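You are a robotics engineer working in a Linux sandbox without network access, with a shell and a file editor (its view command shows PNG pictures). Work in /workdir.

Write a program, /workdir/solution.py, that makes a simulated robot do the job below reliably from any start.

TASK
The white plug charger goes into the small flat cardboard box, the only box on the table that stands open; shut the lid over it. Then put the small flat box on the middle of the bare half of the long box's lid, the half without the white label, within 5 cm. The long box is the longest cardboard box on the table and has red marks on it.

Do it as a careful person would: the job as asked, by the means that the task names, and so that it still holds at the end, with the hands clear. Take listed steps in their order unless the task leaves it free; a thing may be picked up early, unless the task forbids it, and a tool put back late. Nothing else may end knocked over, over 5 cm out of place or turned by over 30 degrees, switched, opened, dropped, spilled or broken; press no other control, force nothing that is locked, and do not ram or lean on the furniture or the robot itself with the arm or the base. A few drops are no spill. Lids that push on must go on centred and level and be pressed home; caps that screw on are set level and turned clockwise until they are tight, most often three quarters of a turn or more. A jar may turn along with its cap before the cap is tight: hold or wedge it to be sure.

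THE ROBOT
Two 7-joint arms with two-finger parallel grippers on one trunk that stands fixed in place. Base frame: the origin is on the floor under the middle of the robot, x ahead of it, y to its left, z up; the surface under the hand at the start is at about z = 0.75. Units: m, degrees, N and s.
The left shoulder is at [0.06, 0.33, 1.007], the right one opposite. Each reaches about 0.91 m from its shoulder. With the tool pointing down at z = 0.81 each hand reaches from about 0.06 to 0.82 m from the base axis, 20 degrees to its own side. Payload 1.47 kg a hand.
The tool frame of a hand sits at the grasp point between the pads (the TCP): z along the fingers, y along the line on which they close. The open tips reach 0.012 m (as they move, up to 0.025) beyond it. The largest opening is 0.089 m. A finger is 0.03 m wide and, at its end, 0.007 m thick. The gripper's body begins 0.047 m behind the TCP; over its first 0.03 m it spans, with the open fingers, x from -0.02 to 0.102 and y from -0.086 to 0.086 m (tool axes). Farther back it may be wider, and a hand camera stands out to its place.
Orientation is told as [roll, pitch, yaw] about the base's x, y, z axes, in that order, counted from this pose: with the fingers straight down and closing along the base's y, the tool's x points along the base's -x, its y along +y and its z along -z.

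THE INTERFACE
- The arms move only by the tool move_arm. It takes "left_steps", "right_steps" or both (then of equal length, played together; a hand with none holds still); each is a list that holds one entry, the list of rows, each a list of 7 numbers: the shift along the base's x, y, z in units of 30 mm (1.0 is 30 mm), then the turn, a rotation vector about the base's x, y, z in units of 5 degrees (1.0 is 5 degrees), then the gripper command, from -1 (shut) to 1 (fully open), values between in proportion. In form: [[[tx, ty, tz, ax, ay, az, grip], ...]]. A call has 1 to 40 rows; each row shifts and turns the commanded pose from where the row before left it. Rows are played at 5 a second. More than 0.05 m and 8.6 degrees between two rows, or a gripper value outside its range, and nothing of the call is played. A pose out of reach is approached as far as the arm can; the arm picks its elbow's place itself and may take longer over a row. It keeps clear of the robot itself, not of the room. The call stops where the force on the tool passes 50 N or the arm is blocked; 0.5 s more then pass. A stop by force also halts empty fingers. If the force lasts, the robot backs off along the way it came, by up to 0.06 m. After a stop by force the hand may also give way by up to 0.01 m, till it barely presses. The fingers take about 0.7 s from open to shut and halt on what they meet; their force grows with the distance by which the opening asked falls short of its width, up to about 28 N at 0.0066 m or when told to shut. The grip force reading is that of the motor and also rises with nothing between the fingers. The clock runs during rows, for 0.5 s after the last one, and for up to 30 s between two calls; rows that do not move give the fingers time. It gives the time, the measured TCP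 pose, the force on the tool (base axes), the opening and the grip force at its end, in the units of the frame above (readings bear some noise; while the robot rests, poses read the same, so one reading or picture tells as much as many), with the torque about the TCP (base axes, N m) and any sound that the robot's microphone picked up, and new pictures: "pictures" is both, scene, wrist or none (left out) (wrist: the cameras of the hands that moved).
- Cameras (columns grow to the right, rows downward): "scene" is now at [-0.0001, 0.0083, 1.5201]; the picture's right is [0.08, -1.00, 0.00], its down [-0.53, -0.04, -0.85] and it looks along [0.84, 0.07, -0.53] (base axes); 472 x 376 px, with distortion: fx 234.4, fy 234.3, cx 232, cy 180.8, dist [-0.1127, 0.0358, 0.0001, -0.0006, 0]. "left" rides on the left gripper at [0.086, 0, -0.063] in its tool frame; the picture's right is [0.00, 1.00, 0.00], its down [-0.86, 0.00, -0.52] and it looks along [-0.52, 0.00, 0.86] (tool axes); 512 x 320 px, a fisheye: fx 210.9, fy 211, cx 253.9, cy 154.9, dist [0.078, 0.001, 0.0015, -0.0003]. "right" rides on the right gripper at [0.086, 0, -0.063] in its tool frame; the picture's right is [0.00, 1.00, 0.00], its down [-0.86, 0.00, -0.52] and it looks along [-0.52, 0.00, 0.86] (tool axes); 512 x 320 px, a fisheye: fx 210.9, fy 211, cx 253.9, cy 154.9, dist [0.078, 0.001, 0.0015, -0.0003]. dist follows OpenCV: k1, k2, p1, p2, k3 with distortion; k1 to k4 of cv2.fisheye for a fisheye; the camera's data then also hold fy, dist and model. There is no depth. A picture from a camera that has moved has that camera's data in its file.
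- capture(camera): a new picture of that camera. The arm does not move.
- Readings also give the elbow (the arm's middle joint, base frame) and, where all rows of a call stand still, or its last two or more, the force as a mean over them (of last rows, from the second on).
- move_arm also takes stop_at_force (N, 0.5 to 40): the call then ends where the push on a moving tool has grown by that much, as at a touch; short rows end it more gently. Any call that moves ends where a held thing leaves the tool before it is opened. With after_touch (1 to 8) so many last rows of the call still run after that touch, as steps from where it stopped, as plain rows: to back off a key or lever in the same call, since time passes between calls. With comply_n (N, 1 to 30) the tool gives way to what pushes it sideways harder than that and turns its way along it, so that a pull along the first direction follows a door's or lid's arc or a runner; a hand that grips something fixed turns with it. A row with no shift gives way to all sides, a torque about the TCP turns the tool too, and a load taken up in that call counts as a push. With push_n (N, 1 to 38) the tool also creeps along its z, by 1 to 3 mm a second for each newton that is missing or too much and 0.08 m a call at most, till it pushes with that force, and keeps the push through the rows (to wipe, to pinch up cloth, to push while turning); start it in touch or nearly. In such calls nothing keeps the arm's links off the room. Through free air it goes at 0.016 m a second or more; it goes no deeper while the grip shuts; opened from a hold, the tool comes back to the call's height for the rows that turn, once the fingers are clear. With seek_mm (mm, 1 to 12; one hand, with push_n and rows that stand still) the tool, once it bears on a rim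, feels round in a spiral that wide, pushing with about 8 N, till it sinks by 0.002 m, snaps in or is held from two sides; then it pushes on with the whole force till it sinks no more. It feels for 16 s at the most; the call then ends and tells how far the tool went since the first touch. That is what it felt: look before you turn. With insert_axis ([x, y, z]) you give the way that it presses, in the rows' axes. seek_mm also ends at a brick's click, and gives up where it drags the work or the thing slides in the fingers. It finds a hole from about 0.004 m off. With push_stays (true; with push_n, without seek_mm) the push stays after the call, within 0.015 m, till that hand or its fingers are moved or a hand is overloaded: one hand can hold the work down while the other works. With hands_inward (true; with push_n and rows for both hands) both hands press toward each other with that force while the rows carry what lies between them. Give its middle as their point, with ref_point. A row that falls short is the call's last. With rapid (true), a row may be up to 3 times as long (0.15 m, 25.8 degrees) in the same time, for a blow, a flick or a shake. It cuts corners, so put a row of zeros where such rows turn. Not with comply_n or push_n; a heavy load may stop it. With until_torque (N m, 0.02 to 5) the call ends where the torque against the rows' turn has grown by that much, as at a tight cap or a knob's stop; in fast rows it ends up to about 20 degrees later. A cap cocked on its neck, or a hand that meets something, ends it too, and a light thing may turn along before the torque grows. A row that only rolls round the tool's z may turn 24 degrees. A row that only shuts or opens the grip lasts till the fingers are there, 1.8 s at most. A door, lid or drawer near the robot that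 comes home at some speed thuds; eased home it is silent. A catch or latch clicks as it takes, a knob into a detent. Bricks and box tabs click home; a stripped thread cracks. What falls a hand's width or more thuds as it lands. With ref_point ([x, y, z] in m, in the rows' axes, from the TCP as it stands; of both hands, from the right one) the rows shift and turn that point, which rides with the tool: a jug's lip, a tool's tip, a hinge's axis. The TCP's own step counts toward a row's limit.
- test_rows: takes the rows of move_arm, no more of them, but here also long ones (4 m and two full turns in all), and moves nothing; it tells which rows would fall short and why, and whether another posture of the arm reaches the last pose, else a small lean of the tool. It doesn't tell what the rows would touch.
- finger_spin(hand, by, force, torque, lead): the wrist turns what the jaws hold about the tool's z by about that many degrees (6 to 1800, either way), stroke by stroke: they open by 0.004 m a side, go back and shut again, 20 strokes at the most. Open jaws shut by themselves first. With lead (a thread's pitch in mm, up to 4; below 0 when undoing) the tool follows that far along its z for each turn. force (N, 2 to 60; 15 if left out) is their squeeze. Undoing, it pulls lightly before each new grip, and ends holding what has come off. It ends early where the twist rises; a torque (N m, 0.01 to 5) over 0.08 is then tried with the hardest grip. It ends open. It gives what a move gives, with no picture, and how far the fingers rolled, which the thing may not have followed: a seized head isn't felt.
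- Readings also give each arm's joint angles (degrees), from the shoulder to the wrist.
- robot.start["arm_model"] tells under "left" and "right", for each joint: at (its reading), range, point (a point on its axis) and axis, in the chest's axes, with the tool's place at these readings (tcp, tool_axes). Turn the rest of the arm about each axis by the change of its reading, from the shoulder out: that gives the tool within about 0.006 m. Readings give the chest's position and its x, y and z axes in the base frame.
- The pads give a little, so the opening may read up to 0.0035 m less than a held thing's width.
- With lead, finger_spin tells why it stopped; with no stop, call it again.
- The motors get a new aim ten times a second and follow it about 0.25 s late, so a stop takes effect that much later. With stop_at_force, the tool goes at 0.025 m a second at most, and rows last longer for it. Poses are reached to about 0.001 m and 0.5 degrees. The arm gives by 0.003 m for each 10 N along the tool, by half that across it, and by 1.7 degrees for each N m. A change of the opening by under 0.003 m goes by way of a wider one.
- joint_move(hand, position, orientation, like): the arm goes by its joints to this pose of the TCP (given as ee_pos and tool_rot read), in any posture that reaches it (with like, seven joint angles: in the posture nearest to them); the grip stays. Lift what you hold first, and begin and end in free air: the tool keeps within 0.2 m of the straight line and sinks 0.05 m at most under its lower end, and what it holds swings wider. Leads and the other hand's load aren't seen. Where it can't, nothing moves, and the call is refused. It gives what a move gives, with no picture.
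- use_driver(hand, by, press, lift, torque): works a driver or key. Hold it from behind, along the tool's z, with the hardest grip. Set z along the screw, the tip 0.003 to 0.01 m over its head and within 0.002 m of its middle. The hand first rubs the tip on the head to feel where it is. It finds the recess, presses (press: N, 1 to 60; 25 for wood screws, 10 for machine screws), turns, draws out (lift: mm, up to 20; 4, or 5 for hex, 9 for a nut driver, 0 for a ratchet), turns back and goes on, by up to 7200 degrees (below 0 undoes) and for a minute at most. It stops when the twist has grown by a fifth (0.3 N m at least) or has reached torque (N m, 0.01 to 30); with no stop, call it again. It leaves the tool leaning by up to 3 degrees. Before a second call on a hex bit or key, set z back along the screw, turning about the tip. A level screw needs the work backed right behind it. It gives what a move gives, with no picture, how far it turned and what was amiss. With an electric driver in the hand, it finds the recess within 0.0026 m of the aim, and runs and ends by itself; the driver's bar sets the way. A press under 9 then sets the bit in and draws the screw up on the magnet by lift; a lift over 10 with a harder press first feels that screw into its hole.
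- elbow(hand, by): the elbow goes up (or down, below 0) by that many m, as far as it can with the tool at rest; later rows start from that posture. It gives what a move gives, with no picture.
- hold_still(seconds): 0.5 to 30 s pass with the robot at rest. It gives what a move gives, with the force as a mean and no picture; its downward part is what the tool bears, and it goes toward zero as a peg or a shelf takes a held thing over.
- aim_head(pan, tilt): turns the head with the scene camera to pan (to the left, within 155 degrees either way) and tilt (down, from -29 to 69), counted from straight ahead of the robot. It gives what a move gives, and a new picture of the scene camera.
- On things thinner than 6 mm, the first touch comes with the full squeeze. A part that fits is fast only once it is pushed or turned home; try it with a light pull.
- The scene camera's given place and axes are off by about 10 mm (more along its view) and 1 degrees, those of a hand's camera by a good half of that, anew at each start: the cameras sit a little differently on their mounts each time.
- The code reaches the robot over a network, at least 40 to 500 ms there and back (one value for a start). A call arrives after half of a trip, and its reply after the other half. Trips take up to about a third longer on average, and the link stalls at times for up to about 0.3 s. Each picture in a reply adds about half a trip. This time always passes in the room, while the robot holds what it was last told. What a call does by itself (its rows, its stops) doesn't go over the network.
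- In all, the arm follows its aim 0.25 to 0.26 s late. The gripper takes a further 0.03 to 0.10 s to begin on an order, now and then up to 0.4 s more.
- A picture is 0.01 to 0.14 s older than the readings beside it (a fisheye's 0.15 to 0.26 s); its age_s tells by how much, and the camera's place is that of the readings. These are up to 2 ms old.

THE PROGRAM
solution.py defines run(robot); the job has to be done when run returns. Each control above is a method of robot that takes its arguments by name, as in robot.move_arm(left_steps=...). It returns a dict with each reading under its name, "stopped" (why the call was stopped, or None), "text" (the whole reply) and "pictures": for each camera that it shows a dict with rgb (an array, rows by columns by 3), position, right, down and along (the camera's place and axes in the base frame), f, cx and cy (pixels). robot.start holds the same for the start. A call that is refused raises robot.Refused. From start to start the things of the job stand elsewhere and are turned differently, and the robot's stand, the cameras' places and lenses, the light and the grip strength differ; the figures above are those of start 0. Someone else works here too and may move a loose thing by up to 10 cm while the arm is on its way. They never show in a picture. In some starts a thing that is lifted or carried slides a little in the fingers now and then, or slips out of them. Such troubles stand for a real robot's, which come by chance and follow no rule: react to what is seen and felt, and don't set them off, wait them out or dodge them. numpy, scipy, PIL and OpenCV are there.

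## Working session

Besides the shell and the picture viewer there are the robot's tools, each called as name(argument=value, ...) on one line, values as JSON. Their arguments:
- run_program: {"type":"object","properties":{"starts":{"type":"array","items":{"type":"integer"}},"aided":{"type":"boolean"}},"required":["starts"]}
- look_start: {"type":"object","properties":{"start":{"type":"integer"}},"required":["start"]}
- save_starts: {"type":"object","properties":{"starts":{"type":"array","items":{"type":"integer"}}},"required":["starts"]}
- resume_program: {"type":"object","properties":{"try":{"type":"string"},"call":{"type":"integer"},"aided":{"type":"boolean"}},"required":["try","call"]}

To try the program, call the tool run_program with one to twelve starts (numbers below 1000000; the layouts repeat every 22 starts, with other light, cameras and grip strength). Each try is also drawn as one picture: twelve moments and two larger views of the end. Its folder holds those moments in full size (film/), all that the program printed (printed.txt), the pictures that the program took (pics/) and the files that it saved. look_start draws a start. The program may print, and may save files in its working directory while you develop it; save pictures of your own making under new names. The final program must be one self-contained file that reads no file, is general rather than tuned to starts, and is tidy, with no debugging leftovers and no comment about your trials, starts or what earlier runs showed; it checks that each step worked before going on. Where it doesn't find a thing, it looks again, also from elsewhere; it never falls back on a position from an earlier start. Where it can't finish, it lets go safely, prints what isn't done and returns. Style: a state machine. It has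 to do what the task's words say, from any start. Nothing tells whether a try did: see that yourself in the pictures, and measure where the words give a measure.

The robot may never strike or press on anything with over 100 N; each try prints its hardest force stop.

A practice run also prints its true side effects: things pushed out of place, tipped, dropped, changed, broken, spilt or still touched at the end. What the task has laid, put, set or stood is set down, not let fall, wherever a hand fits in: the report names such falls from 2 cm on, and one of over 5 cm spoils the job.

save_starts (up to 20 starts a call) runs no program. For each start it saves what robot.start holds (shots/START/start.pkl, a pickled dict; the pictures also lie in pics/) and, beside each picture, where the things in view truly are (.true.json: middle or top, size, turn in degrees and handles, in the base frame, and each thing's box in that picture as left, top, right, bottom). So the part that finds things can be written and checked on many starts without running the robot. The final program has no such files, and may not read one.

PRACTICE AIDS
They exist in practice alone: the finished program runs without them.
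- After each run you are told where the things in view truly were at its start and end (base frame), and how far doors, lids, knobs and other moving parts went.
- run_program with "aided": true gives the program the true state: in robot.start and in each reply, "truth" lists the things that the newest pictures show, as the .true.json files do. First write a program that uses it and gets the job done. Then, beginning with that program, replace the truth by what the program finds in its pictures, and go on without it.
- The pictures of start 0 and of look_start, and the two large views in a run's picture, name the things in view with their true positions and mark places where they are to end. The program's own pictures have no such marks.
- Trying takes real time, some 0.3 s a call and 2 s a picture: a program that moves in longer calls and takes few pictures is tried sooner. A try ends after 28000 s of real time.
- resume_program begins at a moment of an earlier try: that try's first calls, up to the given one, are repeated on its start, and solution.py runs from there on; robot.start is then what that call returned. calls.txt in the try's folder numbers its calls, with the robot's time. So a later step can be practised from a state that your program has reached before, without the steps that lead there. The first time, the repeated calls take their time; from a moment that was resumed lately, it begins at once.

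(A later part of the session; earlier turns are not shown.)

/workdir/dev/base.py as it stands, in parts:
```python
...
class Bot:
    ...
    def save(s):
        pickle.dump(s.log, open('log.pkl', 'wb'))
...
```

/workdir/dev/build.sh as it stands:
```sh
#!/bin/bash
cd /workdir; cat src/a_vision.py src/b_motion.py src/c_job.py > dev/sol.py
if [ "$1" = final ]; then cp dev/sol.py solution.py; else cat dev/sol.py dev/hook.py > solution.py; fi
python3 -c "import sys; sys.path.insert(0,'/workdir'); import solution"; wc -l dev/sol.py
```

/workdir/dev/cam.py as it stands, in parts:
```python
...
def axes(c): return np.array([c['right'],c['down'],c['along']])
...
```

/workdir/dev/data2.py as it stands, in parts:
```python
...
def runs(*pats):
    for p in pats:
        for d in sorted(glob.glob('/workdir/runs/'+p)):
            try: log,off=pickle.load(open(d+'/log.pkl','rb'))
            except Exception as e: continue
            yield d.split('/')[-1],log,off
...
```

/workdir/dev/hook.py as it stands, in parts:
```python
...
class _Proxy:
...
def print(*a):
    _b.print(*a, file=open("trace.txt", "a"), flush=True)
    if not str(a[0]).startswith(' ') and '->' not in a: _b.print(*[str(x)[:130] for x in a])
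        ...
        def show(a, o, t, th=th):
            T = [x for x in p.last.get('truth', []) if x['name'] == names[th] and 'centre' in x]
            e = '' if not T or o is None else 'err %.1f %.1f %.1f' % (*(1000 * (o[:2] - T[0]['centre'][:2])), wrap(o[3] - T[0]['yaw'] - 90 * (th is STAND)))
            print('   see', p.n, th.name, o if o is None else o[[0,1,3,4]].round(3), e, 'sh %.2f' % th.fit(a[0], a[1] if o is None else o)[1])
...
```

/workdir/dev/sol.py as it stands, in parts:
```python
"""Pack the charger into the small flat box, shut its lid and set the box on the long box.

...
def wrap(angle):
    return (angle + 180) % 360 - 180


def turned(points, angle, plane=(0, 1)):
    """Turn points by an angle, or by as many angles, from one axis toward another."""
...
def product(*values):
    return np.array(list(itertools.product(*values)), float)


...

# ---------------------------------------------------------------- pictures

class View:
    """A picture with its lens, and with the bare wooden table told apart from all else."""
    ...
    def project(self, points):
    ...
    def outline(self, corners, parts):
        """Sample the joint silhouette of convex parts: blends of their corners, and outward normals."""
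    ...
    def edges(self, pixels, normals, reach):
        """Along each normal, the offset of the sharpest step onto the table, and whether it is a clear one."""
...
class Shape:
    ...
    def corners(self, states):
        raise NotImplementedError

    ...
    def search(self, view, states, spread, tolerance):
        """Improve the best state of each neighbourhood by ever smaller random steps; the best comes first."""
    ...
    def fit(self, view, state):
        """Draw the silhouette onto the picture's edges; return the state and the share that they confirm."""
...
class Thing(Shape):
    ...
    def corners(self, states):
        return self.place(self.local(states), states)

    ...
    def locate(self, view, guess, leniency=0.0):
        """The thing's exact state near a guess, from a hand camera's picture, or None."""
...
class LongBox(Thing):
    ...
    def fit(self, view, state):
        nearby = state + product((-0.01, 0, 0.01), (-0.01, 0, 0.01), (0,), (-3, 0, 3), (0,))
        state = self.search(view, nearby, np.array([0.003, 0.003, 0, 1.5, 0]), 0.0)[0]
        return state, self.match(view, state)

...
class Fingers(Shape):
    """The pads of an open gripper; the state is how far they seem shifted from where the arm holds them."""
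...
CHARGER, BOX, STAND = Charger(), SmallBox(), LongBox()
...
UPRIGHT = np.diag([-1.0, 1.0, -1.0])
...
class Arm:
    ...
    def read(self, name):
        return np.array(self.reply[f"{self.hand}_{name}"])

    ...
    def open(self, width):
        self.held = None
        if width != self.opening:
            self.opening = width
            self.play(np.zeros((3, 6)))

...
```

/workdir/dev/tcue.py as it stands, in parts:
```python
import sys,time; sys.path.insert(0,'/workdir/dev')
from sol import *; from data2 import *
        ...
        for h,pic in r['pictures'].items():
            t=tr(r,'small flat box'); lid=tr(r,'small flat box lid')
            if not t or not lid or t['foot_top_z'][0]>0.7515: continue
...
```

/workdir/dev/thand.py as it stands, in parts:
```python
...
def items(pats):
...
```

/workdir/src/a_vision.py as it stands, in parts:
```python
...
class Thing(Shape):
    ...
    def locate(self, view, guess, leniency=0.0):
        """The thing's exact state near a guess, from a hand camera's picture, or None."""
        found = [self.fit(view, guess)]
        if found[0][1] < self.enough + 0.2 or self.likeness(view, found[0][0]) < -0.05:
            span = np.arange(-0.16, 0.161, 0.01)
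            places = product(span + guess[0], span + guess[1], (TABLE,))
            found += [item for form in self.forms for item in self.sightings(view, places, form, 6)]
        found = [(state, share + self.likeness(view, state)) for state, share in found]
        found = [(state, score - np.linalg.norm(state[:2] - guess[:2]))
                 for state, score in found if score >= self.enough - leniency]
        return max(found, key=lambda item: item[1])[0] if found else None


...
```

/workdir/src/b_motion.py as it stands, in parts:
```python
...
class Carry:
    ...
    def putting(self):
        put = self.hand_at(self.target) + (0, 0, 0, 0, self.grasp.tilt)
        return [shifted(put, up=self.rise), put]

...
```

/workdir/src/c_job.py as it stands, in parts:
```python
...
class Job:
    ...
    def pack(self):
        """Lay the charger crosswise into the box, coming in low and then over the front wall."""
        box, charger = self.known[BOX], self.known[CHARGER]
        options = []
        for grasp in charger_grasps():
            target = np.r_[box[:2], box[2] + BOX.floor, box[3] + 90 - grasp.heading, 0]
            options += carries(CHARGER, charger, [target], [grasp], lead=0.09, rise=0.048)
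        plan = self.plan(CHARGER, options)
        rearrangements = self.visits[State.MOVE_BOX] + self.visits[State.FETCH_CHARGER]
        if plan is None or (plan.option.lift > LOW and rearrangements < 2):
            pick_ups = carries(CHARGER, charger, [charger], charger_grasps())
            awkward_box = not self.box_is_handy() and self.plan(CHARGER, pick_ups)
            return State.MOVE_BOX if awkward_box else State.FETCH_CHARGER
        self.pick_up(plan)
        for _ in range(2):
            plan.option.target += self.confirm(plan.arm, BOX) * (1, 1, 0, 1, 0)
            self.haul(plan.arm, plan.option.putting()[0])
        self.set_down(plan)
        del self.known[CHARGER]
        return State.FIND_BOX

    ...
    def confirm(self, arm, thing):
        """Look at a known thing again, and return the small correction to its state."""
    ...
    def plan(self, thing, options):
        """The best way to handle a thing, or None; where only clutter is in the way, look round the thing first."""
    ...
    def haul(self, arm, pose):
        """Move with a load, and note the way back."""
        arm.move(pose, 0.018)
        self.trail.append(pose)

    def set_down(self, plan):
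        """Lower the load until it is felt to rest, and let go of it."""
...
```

```bash
cd /workdir/dev; cat > show.py <<'E'
import sys; sys.path.insert(0,'/workdir/dev')
from sol import *; from data2 import *
from PIL import Image, ImageDraw
tiles=[]
for spec in sys.argv[1:]:
    pat,n=spec.split(':'); n=int(n)
    name,log,off=next(runs(pat))
    r=[x[3] for x in log if x[0]==n][0]; h,p=list(r['pictures'].items())[0]
    v=View(p,off.get(h,np.zeros(3))); im=Image.fromarray(np.clip(p['rgb']*1.4,0,255).astype(np.uint8)).resize((768,480),Image.LANCZOS); d=ImageDraw.Draw(im); d.text((2,2),spec,fill=(255,255,0))
    t=tr(r,'small flat box'); lid=tr(r,'small flat box lid')
    if t:
        s=np.r_[t['centre'][:2],.75,t['yaw'],95 if not lid or lid['centre'][2]>0.81 else 0]
        c=BOX.corners(s); b,nn=v.outline(c,BOX.parts); px=v.project(b@c); o,cl=v.edges(px,nn,2)
        for q,k,oo in zip(px,cl,o): d.point(((q[0]+.5)*1.5,(q[1]+.5)*1.5),fill=(0,255,0) if k and abs(oo)<1.5 else (255,0,255))
    tiles.append(np.array(im))
while len(tiles)%2: tiles.append(tiles[0]*0)
Image.fromarray(np.vstack([np.hstack(tiles[i:i+2]) for i in range(0,len(tiles),2)])).save('/tmp/show.png')
E
python3 show.py 031_start110:106 031_start110:125 031_start113:45 031_start113:47
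python3 - <<'E'
import re,glob,numpy as np
a=[]
for f in sorted(glob.glob('/workdir/runs/0[23]*/trace.txt')):
    L=open(f).read().split('\n')
    for i in range(len(L)-2):
        if L[i].startswith('   grasp') and 'small box' in L[i+1] and 'small box' in L[i+2] and 'err' in L[i+1] and 'err' in L[i+2] and L[i+2].startswith('   see'):
            a.append([[float(x) for x in re.search(r'err (\S+) (\S+) (\S+)',l).groups()] for l in L[i+1:i+3]])
a=np.array(a); print(len(a)); print('first ',np.abs(a[:,0]).mean(0),np.abs(a[:,0]).max(0)); print('second',np.abs(a[:,1]).mean(0),np.abs(a[:,1]).max(0))
E
```

```text
24
first  [0.7        1.04166667 0.37916667] [2.2 6.2 1.1]
second [0.79583333 2.0375     0.43333333] [2.5 7.2 1.6]
```

View /tmp/show.png

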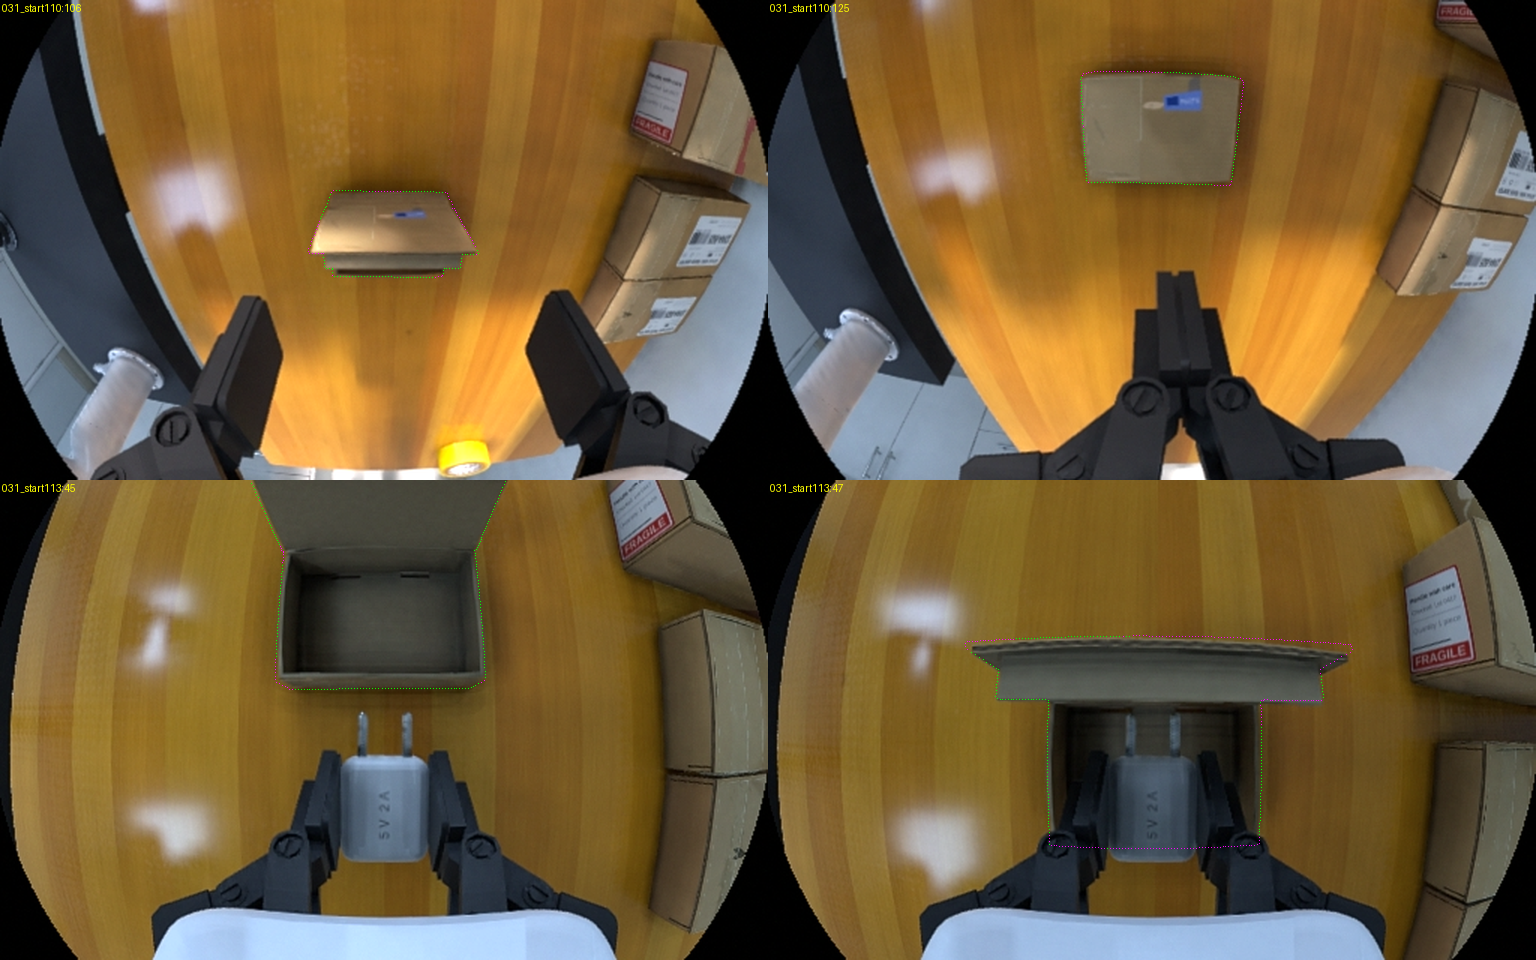

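```bash
cd /workdir; python3 - <<'E'
def rep(f, a, b):
    s=open(f).read(); assert s.count(a)==1,(f,a,s.count(a)); open(f,'w').write(s.replace(a,b))
A,B,C='src/a_vision.py','src/b_motion.py','src/c_job.py'
rep(C,"""        for _ in range(2):
            plan.option.target += self.confirm(plan.arm, BOX) * (1, 1, 0, 1, 0)
            self.haul(plan.arm, plan.option.putting()[0])
        self.set_down(plan)
""","""        plan.option.target += self.confirm(plan.arm, BOX) * (1, 1, 0, 1, 0)
        self.haul(plan.arm, plan.option.putting()[0])
        self.confirm(plan.arm, BOX)
        self.set_down(plan)
""")
rep(A,"if found[0][1] < self.enough + 0.2 or self.likeness","if found[0][1] < self.enough + 0.2 - leniency or self.likeness")
import re,glob
for f in sorted(glob.glob('/workdir/runs/0[23]*/trace.txt')):
    L=open(f).read().split('\n')
    for i in range(len(L)-2):
        if L[i].startswith('   grasp') and 'small box' in L[i+1] and 'err' in L[i+1] and L[i+1].startswith('   see'):
            e=[float(x) for x in re.search(r'err (\S+) (\S+) (\S+)',L[i+1]).groups()]
            if max(abs(e[0]),abs(e[1]))>2.2: print(f,L[i+1],L[i+2])
E
dev/build.sh
```

```text
/workdir/runs/027_start24/trace.txt    see 23 small box [ 0.653 -0.02   5.542 84.546] err -2.2 6.2 0.5 sh 0.76    see 25 small box [ 0.654 -0.025  5.192 94.045] err -1.0 0.8 0.2 sh 0.69
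/workdir/runs/027_start44/trace.txt    see 64 small box [  0.499  -0.077 359.896  93.889] err -0.3 2.3 -0.1 sh 0.67    see 66 small box [  0.499  -0.079 359.441  94.635] err -0.2 0.3 -0.6 sh 0.68
1281 dev/sol.py
```

```bash
cd /workdir/dev; python3 show.py 027_start24:23 027_start24:25 027_start44:64 031_start112:43; cat > tpack.py <<'E'
import sys,re; sys.path.insert(0,'/workdir/dev')
from sol import *; from data2 import *
np.set_printoptions(precision=1,suppress=True,linewidth=200)
E={k:[] for k in ('prior','first','first_fixed','second_fixed')}
for name,log,off in runs('02[2-9]*','03*'):
    L=open('/workdir/runs/%s/trace.txt'%name).read().split('\n'); by={x[0]:x[3] for x in log}; prev=None
    for i in range(len(L)-2):
        if L[i].startswith('FIND_BOX ->') and 'small box' in L[i-1]: prev=L[i-1]
        if L[i].startswith('   grasp') and all('small box' in l and 'err' in l and l.startswith('   see') for l in L[i+1:i+3]) and prev:
            s=[float(x) for x in re.search(r'\[([^\]]*)\]',prev).group(1).split()]; g=np.array([s[0],s[1],.75,s[2],s[3]])
            row=[]
            for k,l in enumerate(L[i+1:i+3]):
                r=by[int(l.split()[1])]; h,p=list(r['pictures'].items())[0]; v=View(p,off[h]); t=tr(r,'small flat box')
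                err=lambda s:np.r_[turned((s[:2]-t['centre'][:2])*1000,-t['yaw']),wrap(s[3]-t['yaw'])]
                if k==0:
                    E['prior'].append(err(g)); BOX.slack=np.array([.02,.02,1e-5,20,10]); E['first'].append(err(BOX.fit(v,g)[0]))
                BOX.slack=np.array([.02,.02,1e-5,20,1e-3]); E[('first_fixed','second_fixed')[k]].append(err(BOX.fit(v,g)[0]))
            print(name,*[E[k][-1] for k in E])
for k in E: print(k,np.abs(E[k]).mean(0),np.abs(E[k]).max(0))
E
OMP_NUM_THREADS=1 python3 tpack.py
```

```text
023_start45 [-1.8  3.1  0.6] [-1.5 -0.1  0.6] [-1.6  0.2  0.6] [-0.3  0.3  0.4]
027_start10 [-1.2 -1.9 -0.1] [-1.   0.8  0.2] [-1.   0.9  0.3] [-0.1 -0.9 -0.1]
027_start24 [0.1 1.  0.4] [-1.5  0.7  0.6] [-1.5  0.9  0.6] [-0.9 -0.1  0.2]
027_start29 [-0.5  0.9 -0.2] [-0.5  0.6  0.3] [-0.5  0.7  0.3] [-0.1 -0.4 -0.1]
027_start44 [0.  0.  0.2] [-0.3  2.4 -0.1] [-0.3  1.9 -0. ] [-0.3 -1.  -0.6]
027_start47 [10.   4.  -0.2] [12.6  1.2  1.6] [12.6  1.2  1.6] [12.2  3.5  0.3]
027_start67 [0.  0.  0.5] [ 0.3 -1.3 -0.2] [ 0.3 -1.2 -0.2] [-0.2 -2.  -0.7]
029_start14 [ 0.1 -1.   0.1] [ 0.  -0.2  0.5] [ 0.  -0.2  0.5] [ 0.1 -1.3 -0.3]
029_start15 [ 0.   2.  -0.6] [-1.3  0.6 -0. ] [-1.3  0.8 -0. ] [-1.3  0.7 -0.7]
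031_start110 [0.  1.  0.7] [-0.8  0.8  1.1] [-0.8  0.8  1.1] [ 0.2 -0.3  0.5]
031_start111 [0.1 2.  0.2] [-1.9  0.8  0.6] [-1.9  1.   0.6] [-0.7  1.1  0.2]
031_start112 [-1.1 -0.9 -1.5] [ 1.7 -0.9 -1.1] [ 1.7 -0.6 -1.1] [ 0.8 -0.5 -1.5]
031_start113 [ 0.  -1.  -0.4] [ 0.3  0.7 -0.1] [ 0.4  0.8 -0.2] [-0.5 -0.7 -0.8]
031_start113 [1.  0.  0.1] [0.3 1.2 0.3] [0.3 1.2 0.3] [-0.2 -0.2 -0.3]
031_start114 [ 2.  -1.  -0.1] [-0.1  1.2  0.1] [-0.1  1.1  0.1] [-0.3 -0.7 -0.6]
031_start115 [ 2. -1.  0.] [ 1.2 -0.5  0.7] [ 1.2 -0.6  0.7] [ 1.4 -2.4 -0.1]
031_start116 [-1.  -1.  -0.5] [-1.2  0.7 -0.1] [-1.2  0.8 -0.1] [-0.9 -0.6 -0.5]
031_start117 [ 1.9 -1.2  0.2] [-1.2  0.6  0.1] [-1.2  0.9  0.1] [-0.6 -0.2 -0.3]
031_start118 [-0.9 -0.5 -0.6] [-0.6  0.3  0.1] [-0.6  0.5  0. ] [-0.4 -0.1 -0.5]
031_start119 [ 1.   2.  -0.2] [-0.9  0.2 -0.1] [-0.9  0.2 -0.1] [-0.5 -0.6 -0.4]
031_start120 [ 1.7  1.  -0. ] [0.  0.5 0.3] [0.  0.7 0.2] [ 0.5  0.1 -0.3]
031_start121 [2.  1.  0.1] [0.5 0.6 0.3] [0.5 0.5 0.3] [ 0.4 -0.6 -0.4]
prior [1.3 1.2 0.3] [10.   4.   1.5]
first [1.4 0.7 0.4] [12.6  2.4  1.6]
first_fixed [1.4 0.8 0.4] [12.6  1.9  1.6]
second_fixed [1.  0.8 0.4] [12.2  3.5  1.5]
```

View /tmp/show.png

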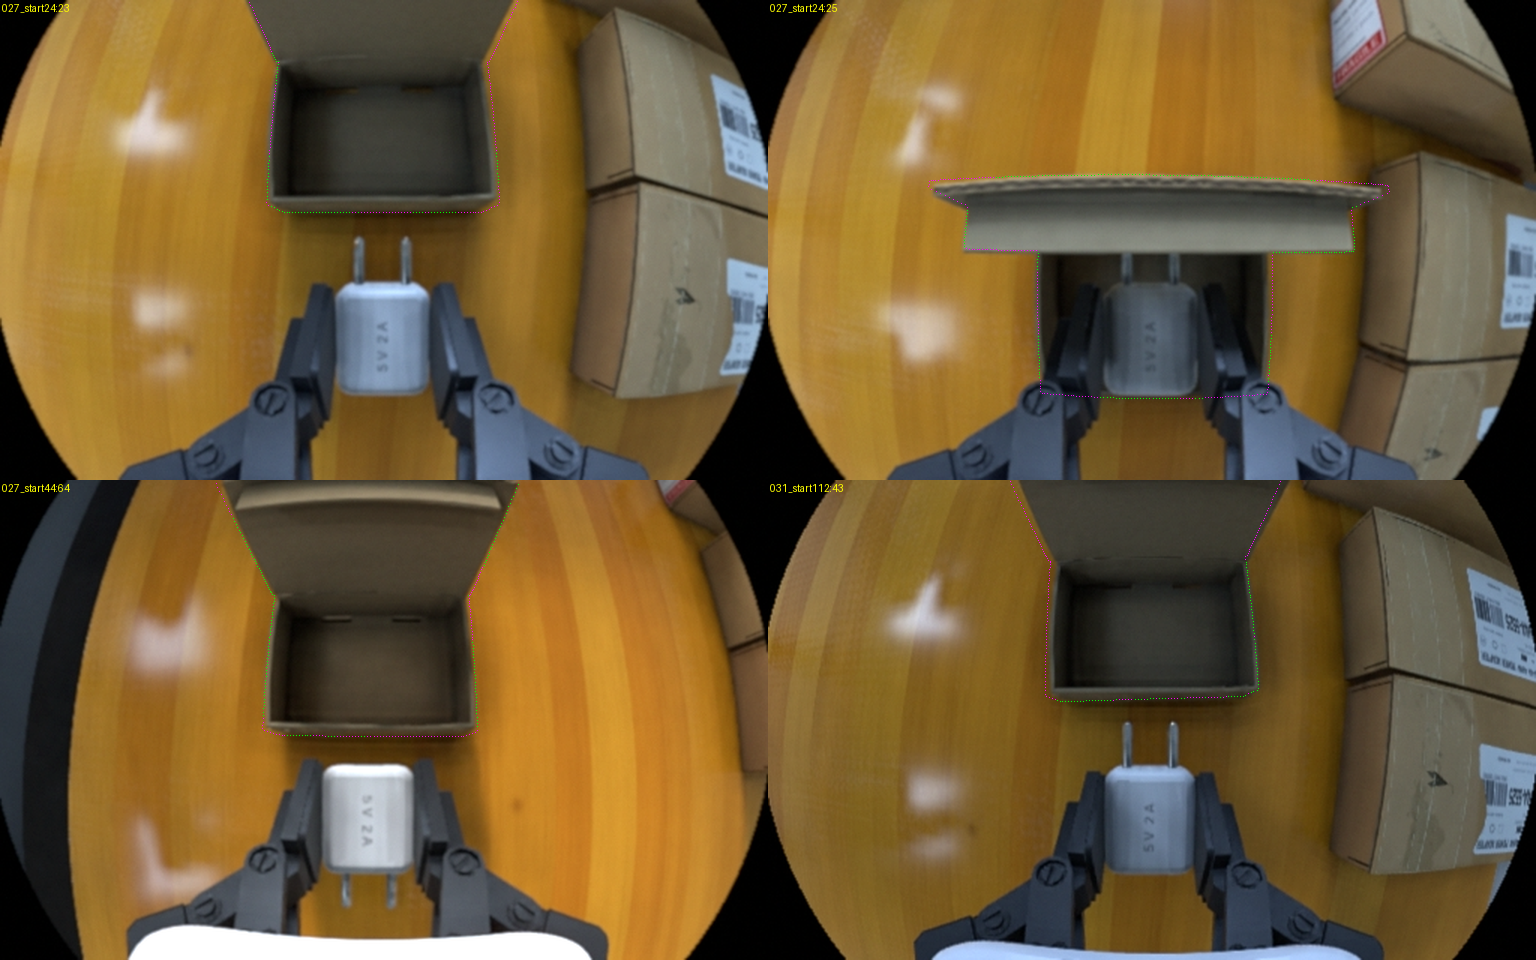

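```bash
cd /workdir/dev; grep -n "small box\|->" ../runs/027_start47/trace.txt | cut -c1-150 | head -40
```

```text
1:SURVEY -> FIND_BOX call 3 t 8 cpu 0.1
2:   see 5 small box [ 0.549  0.131 87.577 95.214] err -0.8 0.8 0.6 sh 0.95
3:FIND_BOX -> FIND_CHARGER call 5 t 15 cpu 2.3
5:FIND_CHARGER -> PACK call 7 t 22 cpu 2.0
8:PACK -> MOVE_BOX call 7 t 22 cpu 2.1
10:   see 9 small box [ 0.549  0.13  87.886 95.008] err -0.7 0.0 0.9 sh 0.94
11:   see 12 small box [ 0.55   0.129 88.139 95.503] err -0.5 -0.9 1.1 sh 0.85
12:   see 14 small box [  0.569   0.224 107.834  96.133] err -1.6 0.1 0.8 sh 0.81
13:MOVE_BOX: the small box has moved
14:SURVEY -> FIND_BOX call 19 t 51 cpu 0.1
15:   see 22 small box [  0.571   0.224 107.097  95.176] err -0.1 -0.1 0.1 sh 0.94
16:FIND_BOX -> FIND_CHARGER call 22 t 58 cpu 2.1
18:FIND_CHARGER -> PACK call 24 t 63 cpu 1.5
21:PACK -> MOVE_BOX call 24 t 63 cpu 2.0
23:   see 27 small box [  0.564   0.233 106.349  92.08 ] err -6.5 9.4 -0.7 sh 0.64
24:   see 30 small box [  0.564   0.233 106.571  89.164] err -6.8 8.7 -0.4 sh 0.58
25:   see 32 small box [  0.565   0.231 107.055  86.69 ] err -5.8 7.1 0.1 sh 0.58
29:MOVE_BOX -> FIND_BOX call 44 t 121 cpu 15.7
30:   see 45 small box [ 0.561  0.004 -0.171 92.381] err 9.7 3.8 -0.2 sh 0.75
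31:FIND_BOX -> FIND_CHARGER call 45 t 122 cpu 4.1
33:FIND_CHARGER -> PACK call 48 t 133 cpu 0.5
39:   see 64 small box [ 0.551  0.001  1.113 95.382] err -0.1 1.2 1.1 sh 0.92
40:   see 66 small box [ 0.552 -0.002  0.486 96.131] err 1.1 -1.8 0.5 sh 0.66
43:PACK -> FIND_BOX call 72 t 192 cpu 12.8
44:   see 73 small box [ 0.552  0.001  0.667 94.462] err 1.3 1.3 0.7 sh 0.95
45:FIND_BOX -> SHUT call 73 t 194 cpu 0.2
47:   see 76 small box [ 0.553  0.002  0.672 93.609] err 1.7 1.5 0.7 sh 0.81
51:SHUT -> FIND_BOX call 88 t 231 cpu 0.5
52:   see 89 small box [ 0.552  0.001  1.423 -0.005] err -0.2 0.4 1.4 sh 0.86
53:FIND_BOX -> FIND_STAND call 89 t 232 cpu 0.2
55:FIND_STAND -> STACK call 92 t 243 cpu 7.4
57:   see 94 small box [ 0.549  0.001 -0.507 -0.005] err -2.7 -0.3 -0.5 sh 0.90
58:   see 96 small box [  0.55    0.    359.066  -0.002] err -1.5 -0.7 -0.9 sh 0.66
59:   see 98 small box [ 0.55   0.001 -0.14  -0.002] err -1.8 0.2 -0.1 sh 0.75
63:STACK -> CHECK call 112 t 298 cpu 9.9
65:CHECK -> DONE call 114 t 303 cpu 0.3
```

```bash
cd /workdir/dev; python3 show.py 027_start47:27 027_start47:45; cat > t47.py <<'E'
import sys,re; sys.path.insert(0,'/workdir/dev')
from sol import *; from data2 import *
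np.set_printoptions(precision=3,suppress=True,linewidth=200)
name,log,off=next(runs('027_start47')); by={x[0]:x[3] for x in log}; print(off)
for n,g in ((27,[.571,.224,.75,107.1,95.2]),(45,[.56,0,.75,0,86.7])):
    r=by[n]; h,p=list(r['pictures'].items())[0]; v=View(p,off[h]); t=tr(r,'small flat box'); g=np.array(g); T=np.r_[t['centre'][:2],.75,t['yaw'],95]
    print(n,h,'truth',T,'from prior',BOX.fit(v,g),'from truth',BOX.fit(v,T), 'locate',BOX.locate(v,g))
E
OMP_NUM_THREADS=1 python3 t47.py
```

```text
{'left': array([-0.001, -0.003, -0.008]), 'right': array([ 0.001,  0.001, -0.006])}
27 left truth [  0.571   0.224   0.75  107.     95.   ] from prior (array([  0.568,   0.228,   0.75 , 106.331,  94.545]), np.float64(0.92018779342723)) from truth (array([  0.568,   0.228,   0.75 , 106.331,  94.545]), np.float64(0.92018779342723)) locate [  0.568   0.228   0.75  106.331  94.545]
45 left truth [ 0.551  0.     0.75   0.    95.   ] from prior (array([ 0.555,  0.002,  0.75 ,  0.004, 94.418]), np.float64(0.9658536585365853)) from truth (array([ 0.555,  0.002,  0.75 , -0.277, 94.868]), np.float64(0.9710144927536232)) locate [ 0.555  0.002  0.75   0.004 94.418]
```

View /tmp/show.png

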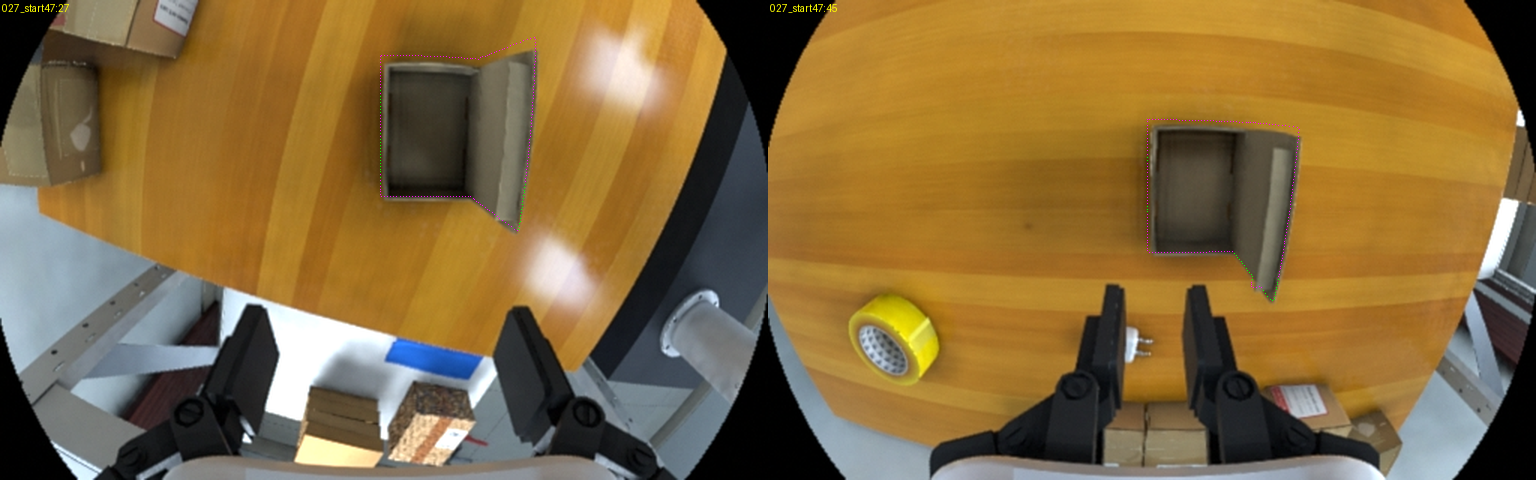

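```bash
cd /workdir/dev; cat > tcal.py <<'E'
import sys,re; sys.path.insert(0,'/workdir/dev')
from sol import *; from data2 import *
np.set_printoptions(precision=1,suppress=True,linewidth=200)
for name,log,off in runs(*sys.argv[1:]):
    for hand in ('left','right'):
        out=[]
        for n,_,kw,r in log:
            if hand in r['pictures'] and r[hand+'_grip_width']>0.087 and len(out)<4:
                view=View(r['pictures'][hand]); R=Rotation.from_euler("xyz", r[hand+"_tool_rot"], degrees=True).as_matrix() @ UPRIGHT
                fingers = Fingers(np.array(r[hand+"_ee_pos"]), R, r[hand+"_grip_width"])
                across = np.arange(-0.015, 0.016, 0.003)
                shifts = product(across, across, np.arange(-0.03, 0.031, 0.005)) @ view.axes
                shift, share = fingers.fit(view, fingers.search(view, shifts, np.full(3, 0.002), 0.003)[0])
                out.append('%d:%.2f%s'%(n,share,-1000*view.axes@shift))
        print(name[:3],name[9:],hand[0],*out,flush=True)
E
(OMP_NUM_THREADS=1 timeout 550 python3 tcal.py '027*' '029*' '030*' > f1.txt & OMP_NUM_THREADS=1 timeout 550 python3 tcal.py '031*' > f2.txt; wait); cat f1.txt f2.txt
```

```text
027 10 l 5:0.64[1.5 1.  6.2] 74:0.77[1.5 0.6 6.9] 76:0.67[1.9 0.5 6.4] 78:0.77[2.  0.3 7.1]
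027 10 r 8:0.65[-3.3 -3.8  0.8] 10:0.62[-3.1 -2.8  1. ] 31:0.63[-3.3 -3.8  0.1] 33:0.60[-3.1 -3.3 -0.2]
027 24 l 51:0.68[ 5.5  3.6 -1.7] 53:0.69[ 5.2  3.6 -2.3] 55:0.69[ 5.6  3.3 -2. ] 57:0.68[ 5.6  3.3 -1.9]
027 24 r 6:0.71[-0.6 -1.2  1.4] 8:0.77[-0.9  0.2  1.6] 10:0.74[ 0.2 -0.8  1.6] 35:0.70[ 0.3 -0.7  1.6]
027 29 l 93:0.60[ 0.9 -3.2 -1.7] 95:0.60[ 0.9 -3.7 -1.6] 97:0.63[ 0.5 -3.3 -1.8] 99:0.59[ 0.7 -3.9 -2.1]
027 29 r 7:0.70[-3.5  1.7  0.8] 9:0.67[-4.5  2.   0.5] 12:0.69[-3.4  1.5  1.1] 25:0.70[-3.6  1.8  0.3]
027 44 l 45:0.56[ -2.5  -2.3 -18.1] 96:0.59[ -2.2  -2.2 -17.6] 98:0.58[ -2.4  -2.5 -17.6] 100:0.60[ -2.3  -2.2 -17.5]
027 44 r 6:0.68[ 5.7 -0.5 -9.2] 8:0.65[ 5.5 -0.6 -9.2] 10:0.68[ 5.3 -0.3 -8.8] 31:0.67[ 5.5 -1.2 -9.2]
027 47 l 27:0.28[-12.3  -8.5 -31.4] 48:0.54[-1.3 -3.1 -8.5] 92:0.47[-1.4 -3.1 -8.1] 94:0.53[-1.1 -2.7 -8.5]
027 47 r 5:0.60[ 1.1  0.7 -5.8] 7:0.66[ 1.3  0.6 -5.6] 9:0.51[ 0.3  0.6 -4.6] 22:0.63[ 0.8  0.8 -5.8]
027 67 l 10:0.69[3.1 2.3 3.4] 35:0.37[3.8 1.9 3.5] 51:0.67[3.6 2.4 3.7] 53:0.57[3.3 2.2 3.4]
027 67 r 5:0.68[ 2.8  1.3 -3.4] 7:0.70[ 3.3  1.2 -3.2]
029 14 l 34:0.51[ 0.8 -1.3 -2.3] 50:0.54[ 0.9 -0.1 -1.9] 52:0.57[ 1.   0.1 -2.3] 54:0.57[ 1.   0.  -2.1]
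029 14 r 5:0.69[-3.2 -4.7  7.1] 7:0.68[-3.5 -4.4  6.8] 9:0.71[-3.2 -4.7  7.6]
029 15 l 5:0.74[-1.  -4.9  9.1] 51:0.74[-0.6 -5.2  9.5] 53:0.74[-0.8 -5.2  9.4] 55:0.74[-0.7 -5.3  9.2]
029 15 r 8:0.72[2.6 2.1 2.1] 10:0.71[3.9 2.3 2.4] 35:0.74[3.5 2.6 2. ]
030 17 l 37:0.52[ 3.1  5.1 -1.8] 53:0.60[ 2.5  4.6 -1.8] 55:0.65[ 2.4  4.4 -1.6] 57:0.62[ 2.3  4.7 -1.4]
030 17 r 6:0.70[ -7.7 -10.5   2.4] 9:0.67[ -6.8 -10.    2.4] 11:0.67[-8.1 -9.6  2. ]
030 18 l 30:0.77[0.7 0.2 5.3] 55:0.68[ 0.6 -0.4  5. ] 71:0.74[ 0.1 -0.2  5.4] 73:0.75[-0.4  0.1  5.1]
030 18 r 5:0.69[ 4.4 -5.6  4.1] 7:0.66[ 4.  -5.7  4. ] 9:0.63[ 4.4 -5.3  4.4]
030 19 l 52:0.73[-3.1  3.1 10. ] 54:0.76[-3.1  3.1  9.9] 56:0.76[-3.   3.2 10. ] 58:0.76[-3.2  3.3  9.9]
030 19 r 7:0.74[-1.8 -3.2  1.9] 9:0.59[-1.7 -2.8  2.1] 11:0.62[-2.  -2.8  2.2] 36:0.65[-2.  -3.   2.6]
030 20 l 11:0.71[-3.3  5.7  2.9] 36:0.44[-3.4  4.7  2.4] 52:0.71[-3.   5.7  3.2] 54:0.56[-3.5  6.   3.1]
030 20 r 6:0.70[-2.9 -6.9 11.7] 8:0.71[-2.9 -7.  12. ]
030 21 l 5:0.62[-1.8  3.9  2. ] 74:0.66[-1.9  3.   2.3] 76:0.66[-1.9  3.7  1.9] 78:0.67[-2.2  3.6  2.4]
030 21 r 8:0.61[-1.7 -1.3  6.5] 10:0.54[-1.9 -0.7  6.7] 31:0.60[-2.  -1.6  6.9] 33:0.57[-1.6 -1.2  7.1]
031 110 l 128:0.65[ 0.4 -2.8 10.4] 130:0.66[-0.2 -2.7 10.1] 132:0.66[ 0.4 -2.6 10.1] 134:0.67[ 0.3 -2.7 10.2]
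031 110 r 6:0.66[-8.4  4.7  6.7] 8:0.64[-8.8  4.7  6.6] 10:0.64[-8.6  5.   6.5] 31:0.59[-8.5  4.3  7.3]
031 111 l 11:0.58[3.9 1.6 4.9] 36:0.28[3.1 1.7 3.9] 52:0.60[3.2 1.5 4.3] 54:0.46[3.8 1.7 4.5]
031 111 r 6:0.73[-0.2  7.4 13.4] 8:0.76[ 0.   7.2 13.4]
031 112 l 71:0.75[-2.7  4.6  2.3] 73:0.76[-3.1  5.   2.9] 75:0.77[-3.   4.9  2.7] 77:0.76[-3.   5.4  2.6]
031 112 r 6:0.48[  0.4  -5.3 -10.2] 8:0.50[  0.8  -6.  -10.4] 10:0.52[ -0.2  -5.7 -10.7] 26:0.45[ 0.1 -5.  -9.8]
031 113 l 94:0.52[ 5.  10.4 -6.2] 110:0.68[ 4.7  9.8 -6.2] 112:0.69[ 4.8 10.2 -6.3] 114:0.68[ 5.2  9.5 -6.4]
031 113 r 5:0.67[ -1.2   1.6 -17.6] 7:0.60[ -1.4   1.3 -17.1] 9:0.59[ -0.9   2.7 -17.9] 30:0.62[ -1.2   1.4 -17.6]
031 114 l 5:0.71[-3.8  7.7  0.8] 7:0.72[-3.2  7.6  1.4] 9:0.70[-3.1  7.6  0.9] 30:0.68[-3.1  7.5  1.3]
031 114 r 33:0.74[ -2.6   6.5 -10.1] 58:0.67[ -2.6   6.4 -10.5]
031 115 l 6:0.67[10.3  2.7  9.8] 8:0.68[10.2  3.1  9.9] 10:0.40[9.9 2.9 9.8] 31:0.69[10.2  3.   9.4]
031 115 r 35:0.65[-4.5 -5.2 -8.6] 61:0.59[-5.4 -5.6 -9.4]
031 116 l 6:0.62[-7.1 -2.3 -3.6] 73:0.68[-6.9 -2.7 -3.5] 75:0.60[-7.  -2.9 -3.5] 77:0.62[-7.1 -2.7 -3.6]
031 116 r 9:0.63[  1.8   1.2 -16.5] 11:0.57[  1.7   1.4 -16.9] 32:0.60[  2.1   1.6 -16.4] 57:0.62[  2.    2.1 -16.2]
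031 117 l 74:0.23[5.6 6.3 3.1] 90:0.59[ 3.9  4.8 -2.6] 92:0.59[ 4.   5.1 -3.2] 94:0.58[ 3.7  5.4 -2.4]
031 117 r 5:0.62[-0.5 -3.1  1.1] 7:0.60[-0.6 -3.2  0.9] 9:0.59[-0.7 -3.2  1.2] 22:0.59[-0.5 -3.   1.2]
031 118 l 5:0.69[ 2.8  2.7 -0.6] 75:0.67[ 2.9  2.4 -1. ] 77:0.67[ 2.8  2.7 -0.8] 79:0.70[ 2.8  2.5 -0.7]
031 118 r 8:0.68[3.9 1.2 9.5] 10:0.59[4.8 1.4 9.1] 31:0.65[3.9 1.4 9.2] 33:0.66[3.8 1.3 9. ]
031 119 l 5:0.56[ 1.  -6.9 -7.7] 7:0.56[ 1.5 -7.1 -7.3] 52:0.56[ 1.1 -7.3 -7.2] 54:0.58[ 1.  -7.1 -7.4]
031 119 r 11:0.53[  2.4 -11.   -5.8] 36:0.50[  2.4 -11.   -5.5]
031 120 l 5:0.63[-4.  -0.2 -5.4] 74:0.69[-4.   0.6 -4.9] 76:0.65[-4.2  0.2 -5.5] 78:0.69[-4.3 -0.3 -4.9]
031 120 r 8:0.70[ 1.4 -0.1 -6.2] 10:0.64[ 0.7 -0.1 -6.1] 31:0.65[ 1.5 -0.1 -6.9] 33:0.62[ 0.7  0.  -7.3]
031 121 l 45:0.76[-3.3  5.   2.5] 105:0.54[-2.3  5.   2.6] 121:0.76[-3.5  4.9  2.3] 123:0.76[-3.2  5.1  1.9]
031 121 r 6:0.66[-10.1   0.3   1.3] 8:0.65[-10.5   0.8   1.3] 10:0.67[-9.9  0.3  0.8] 31:0.66[-10.2   0.4   0.5]
```

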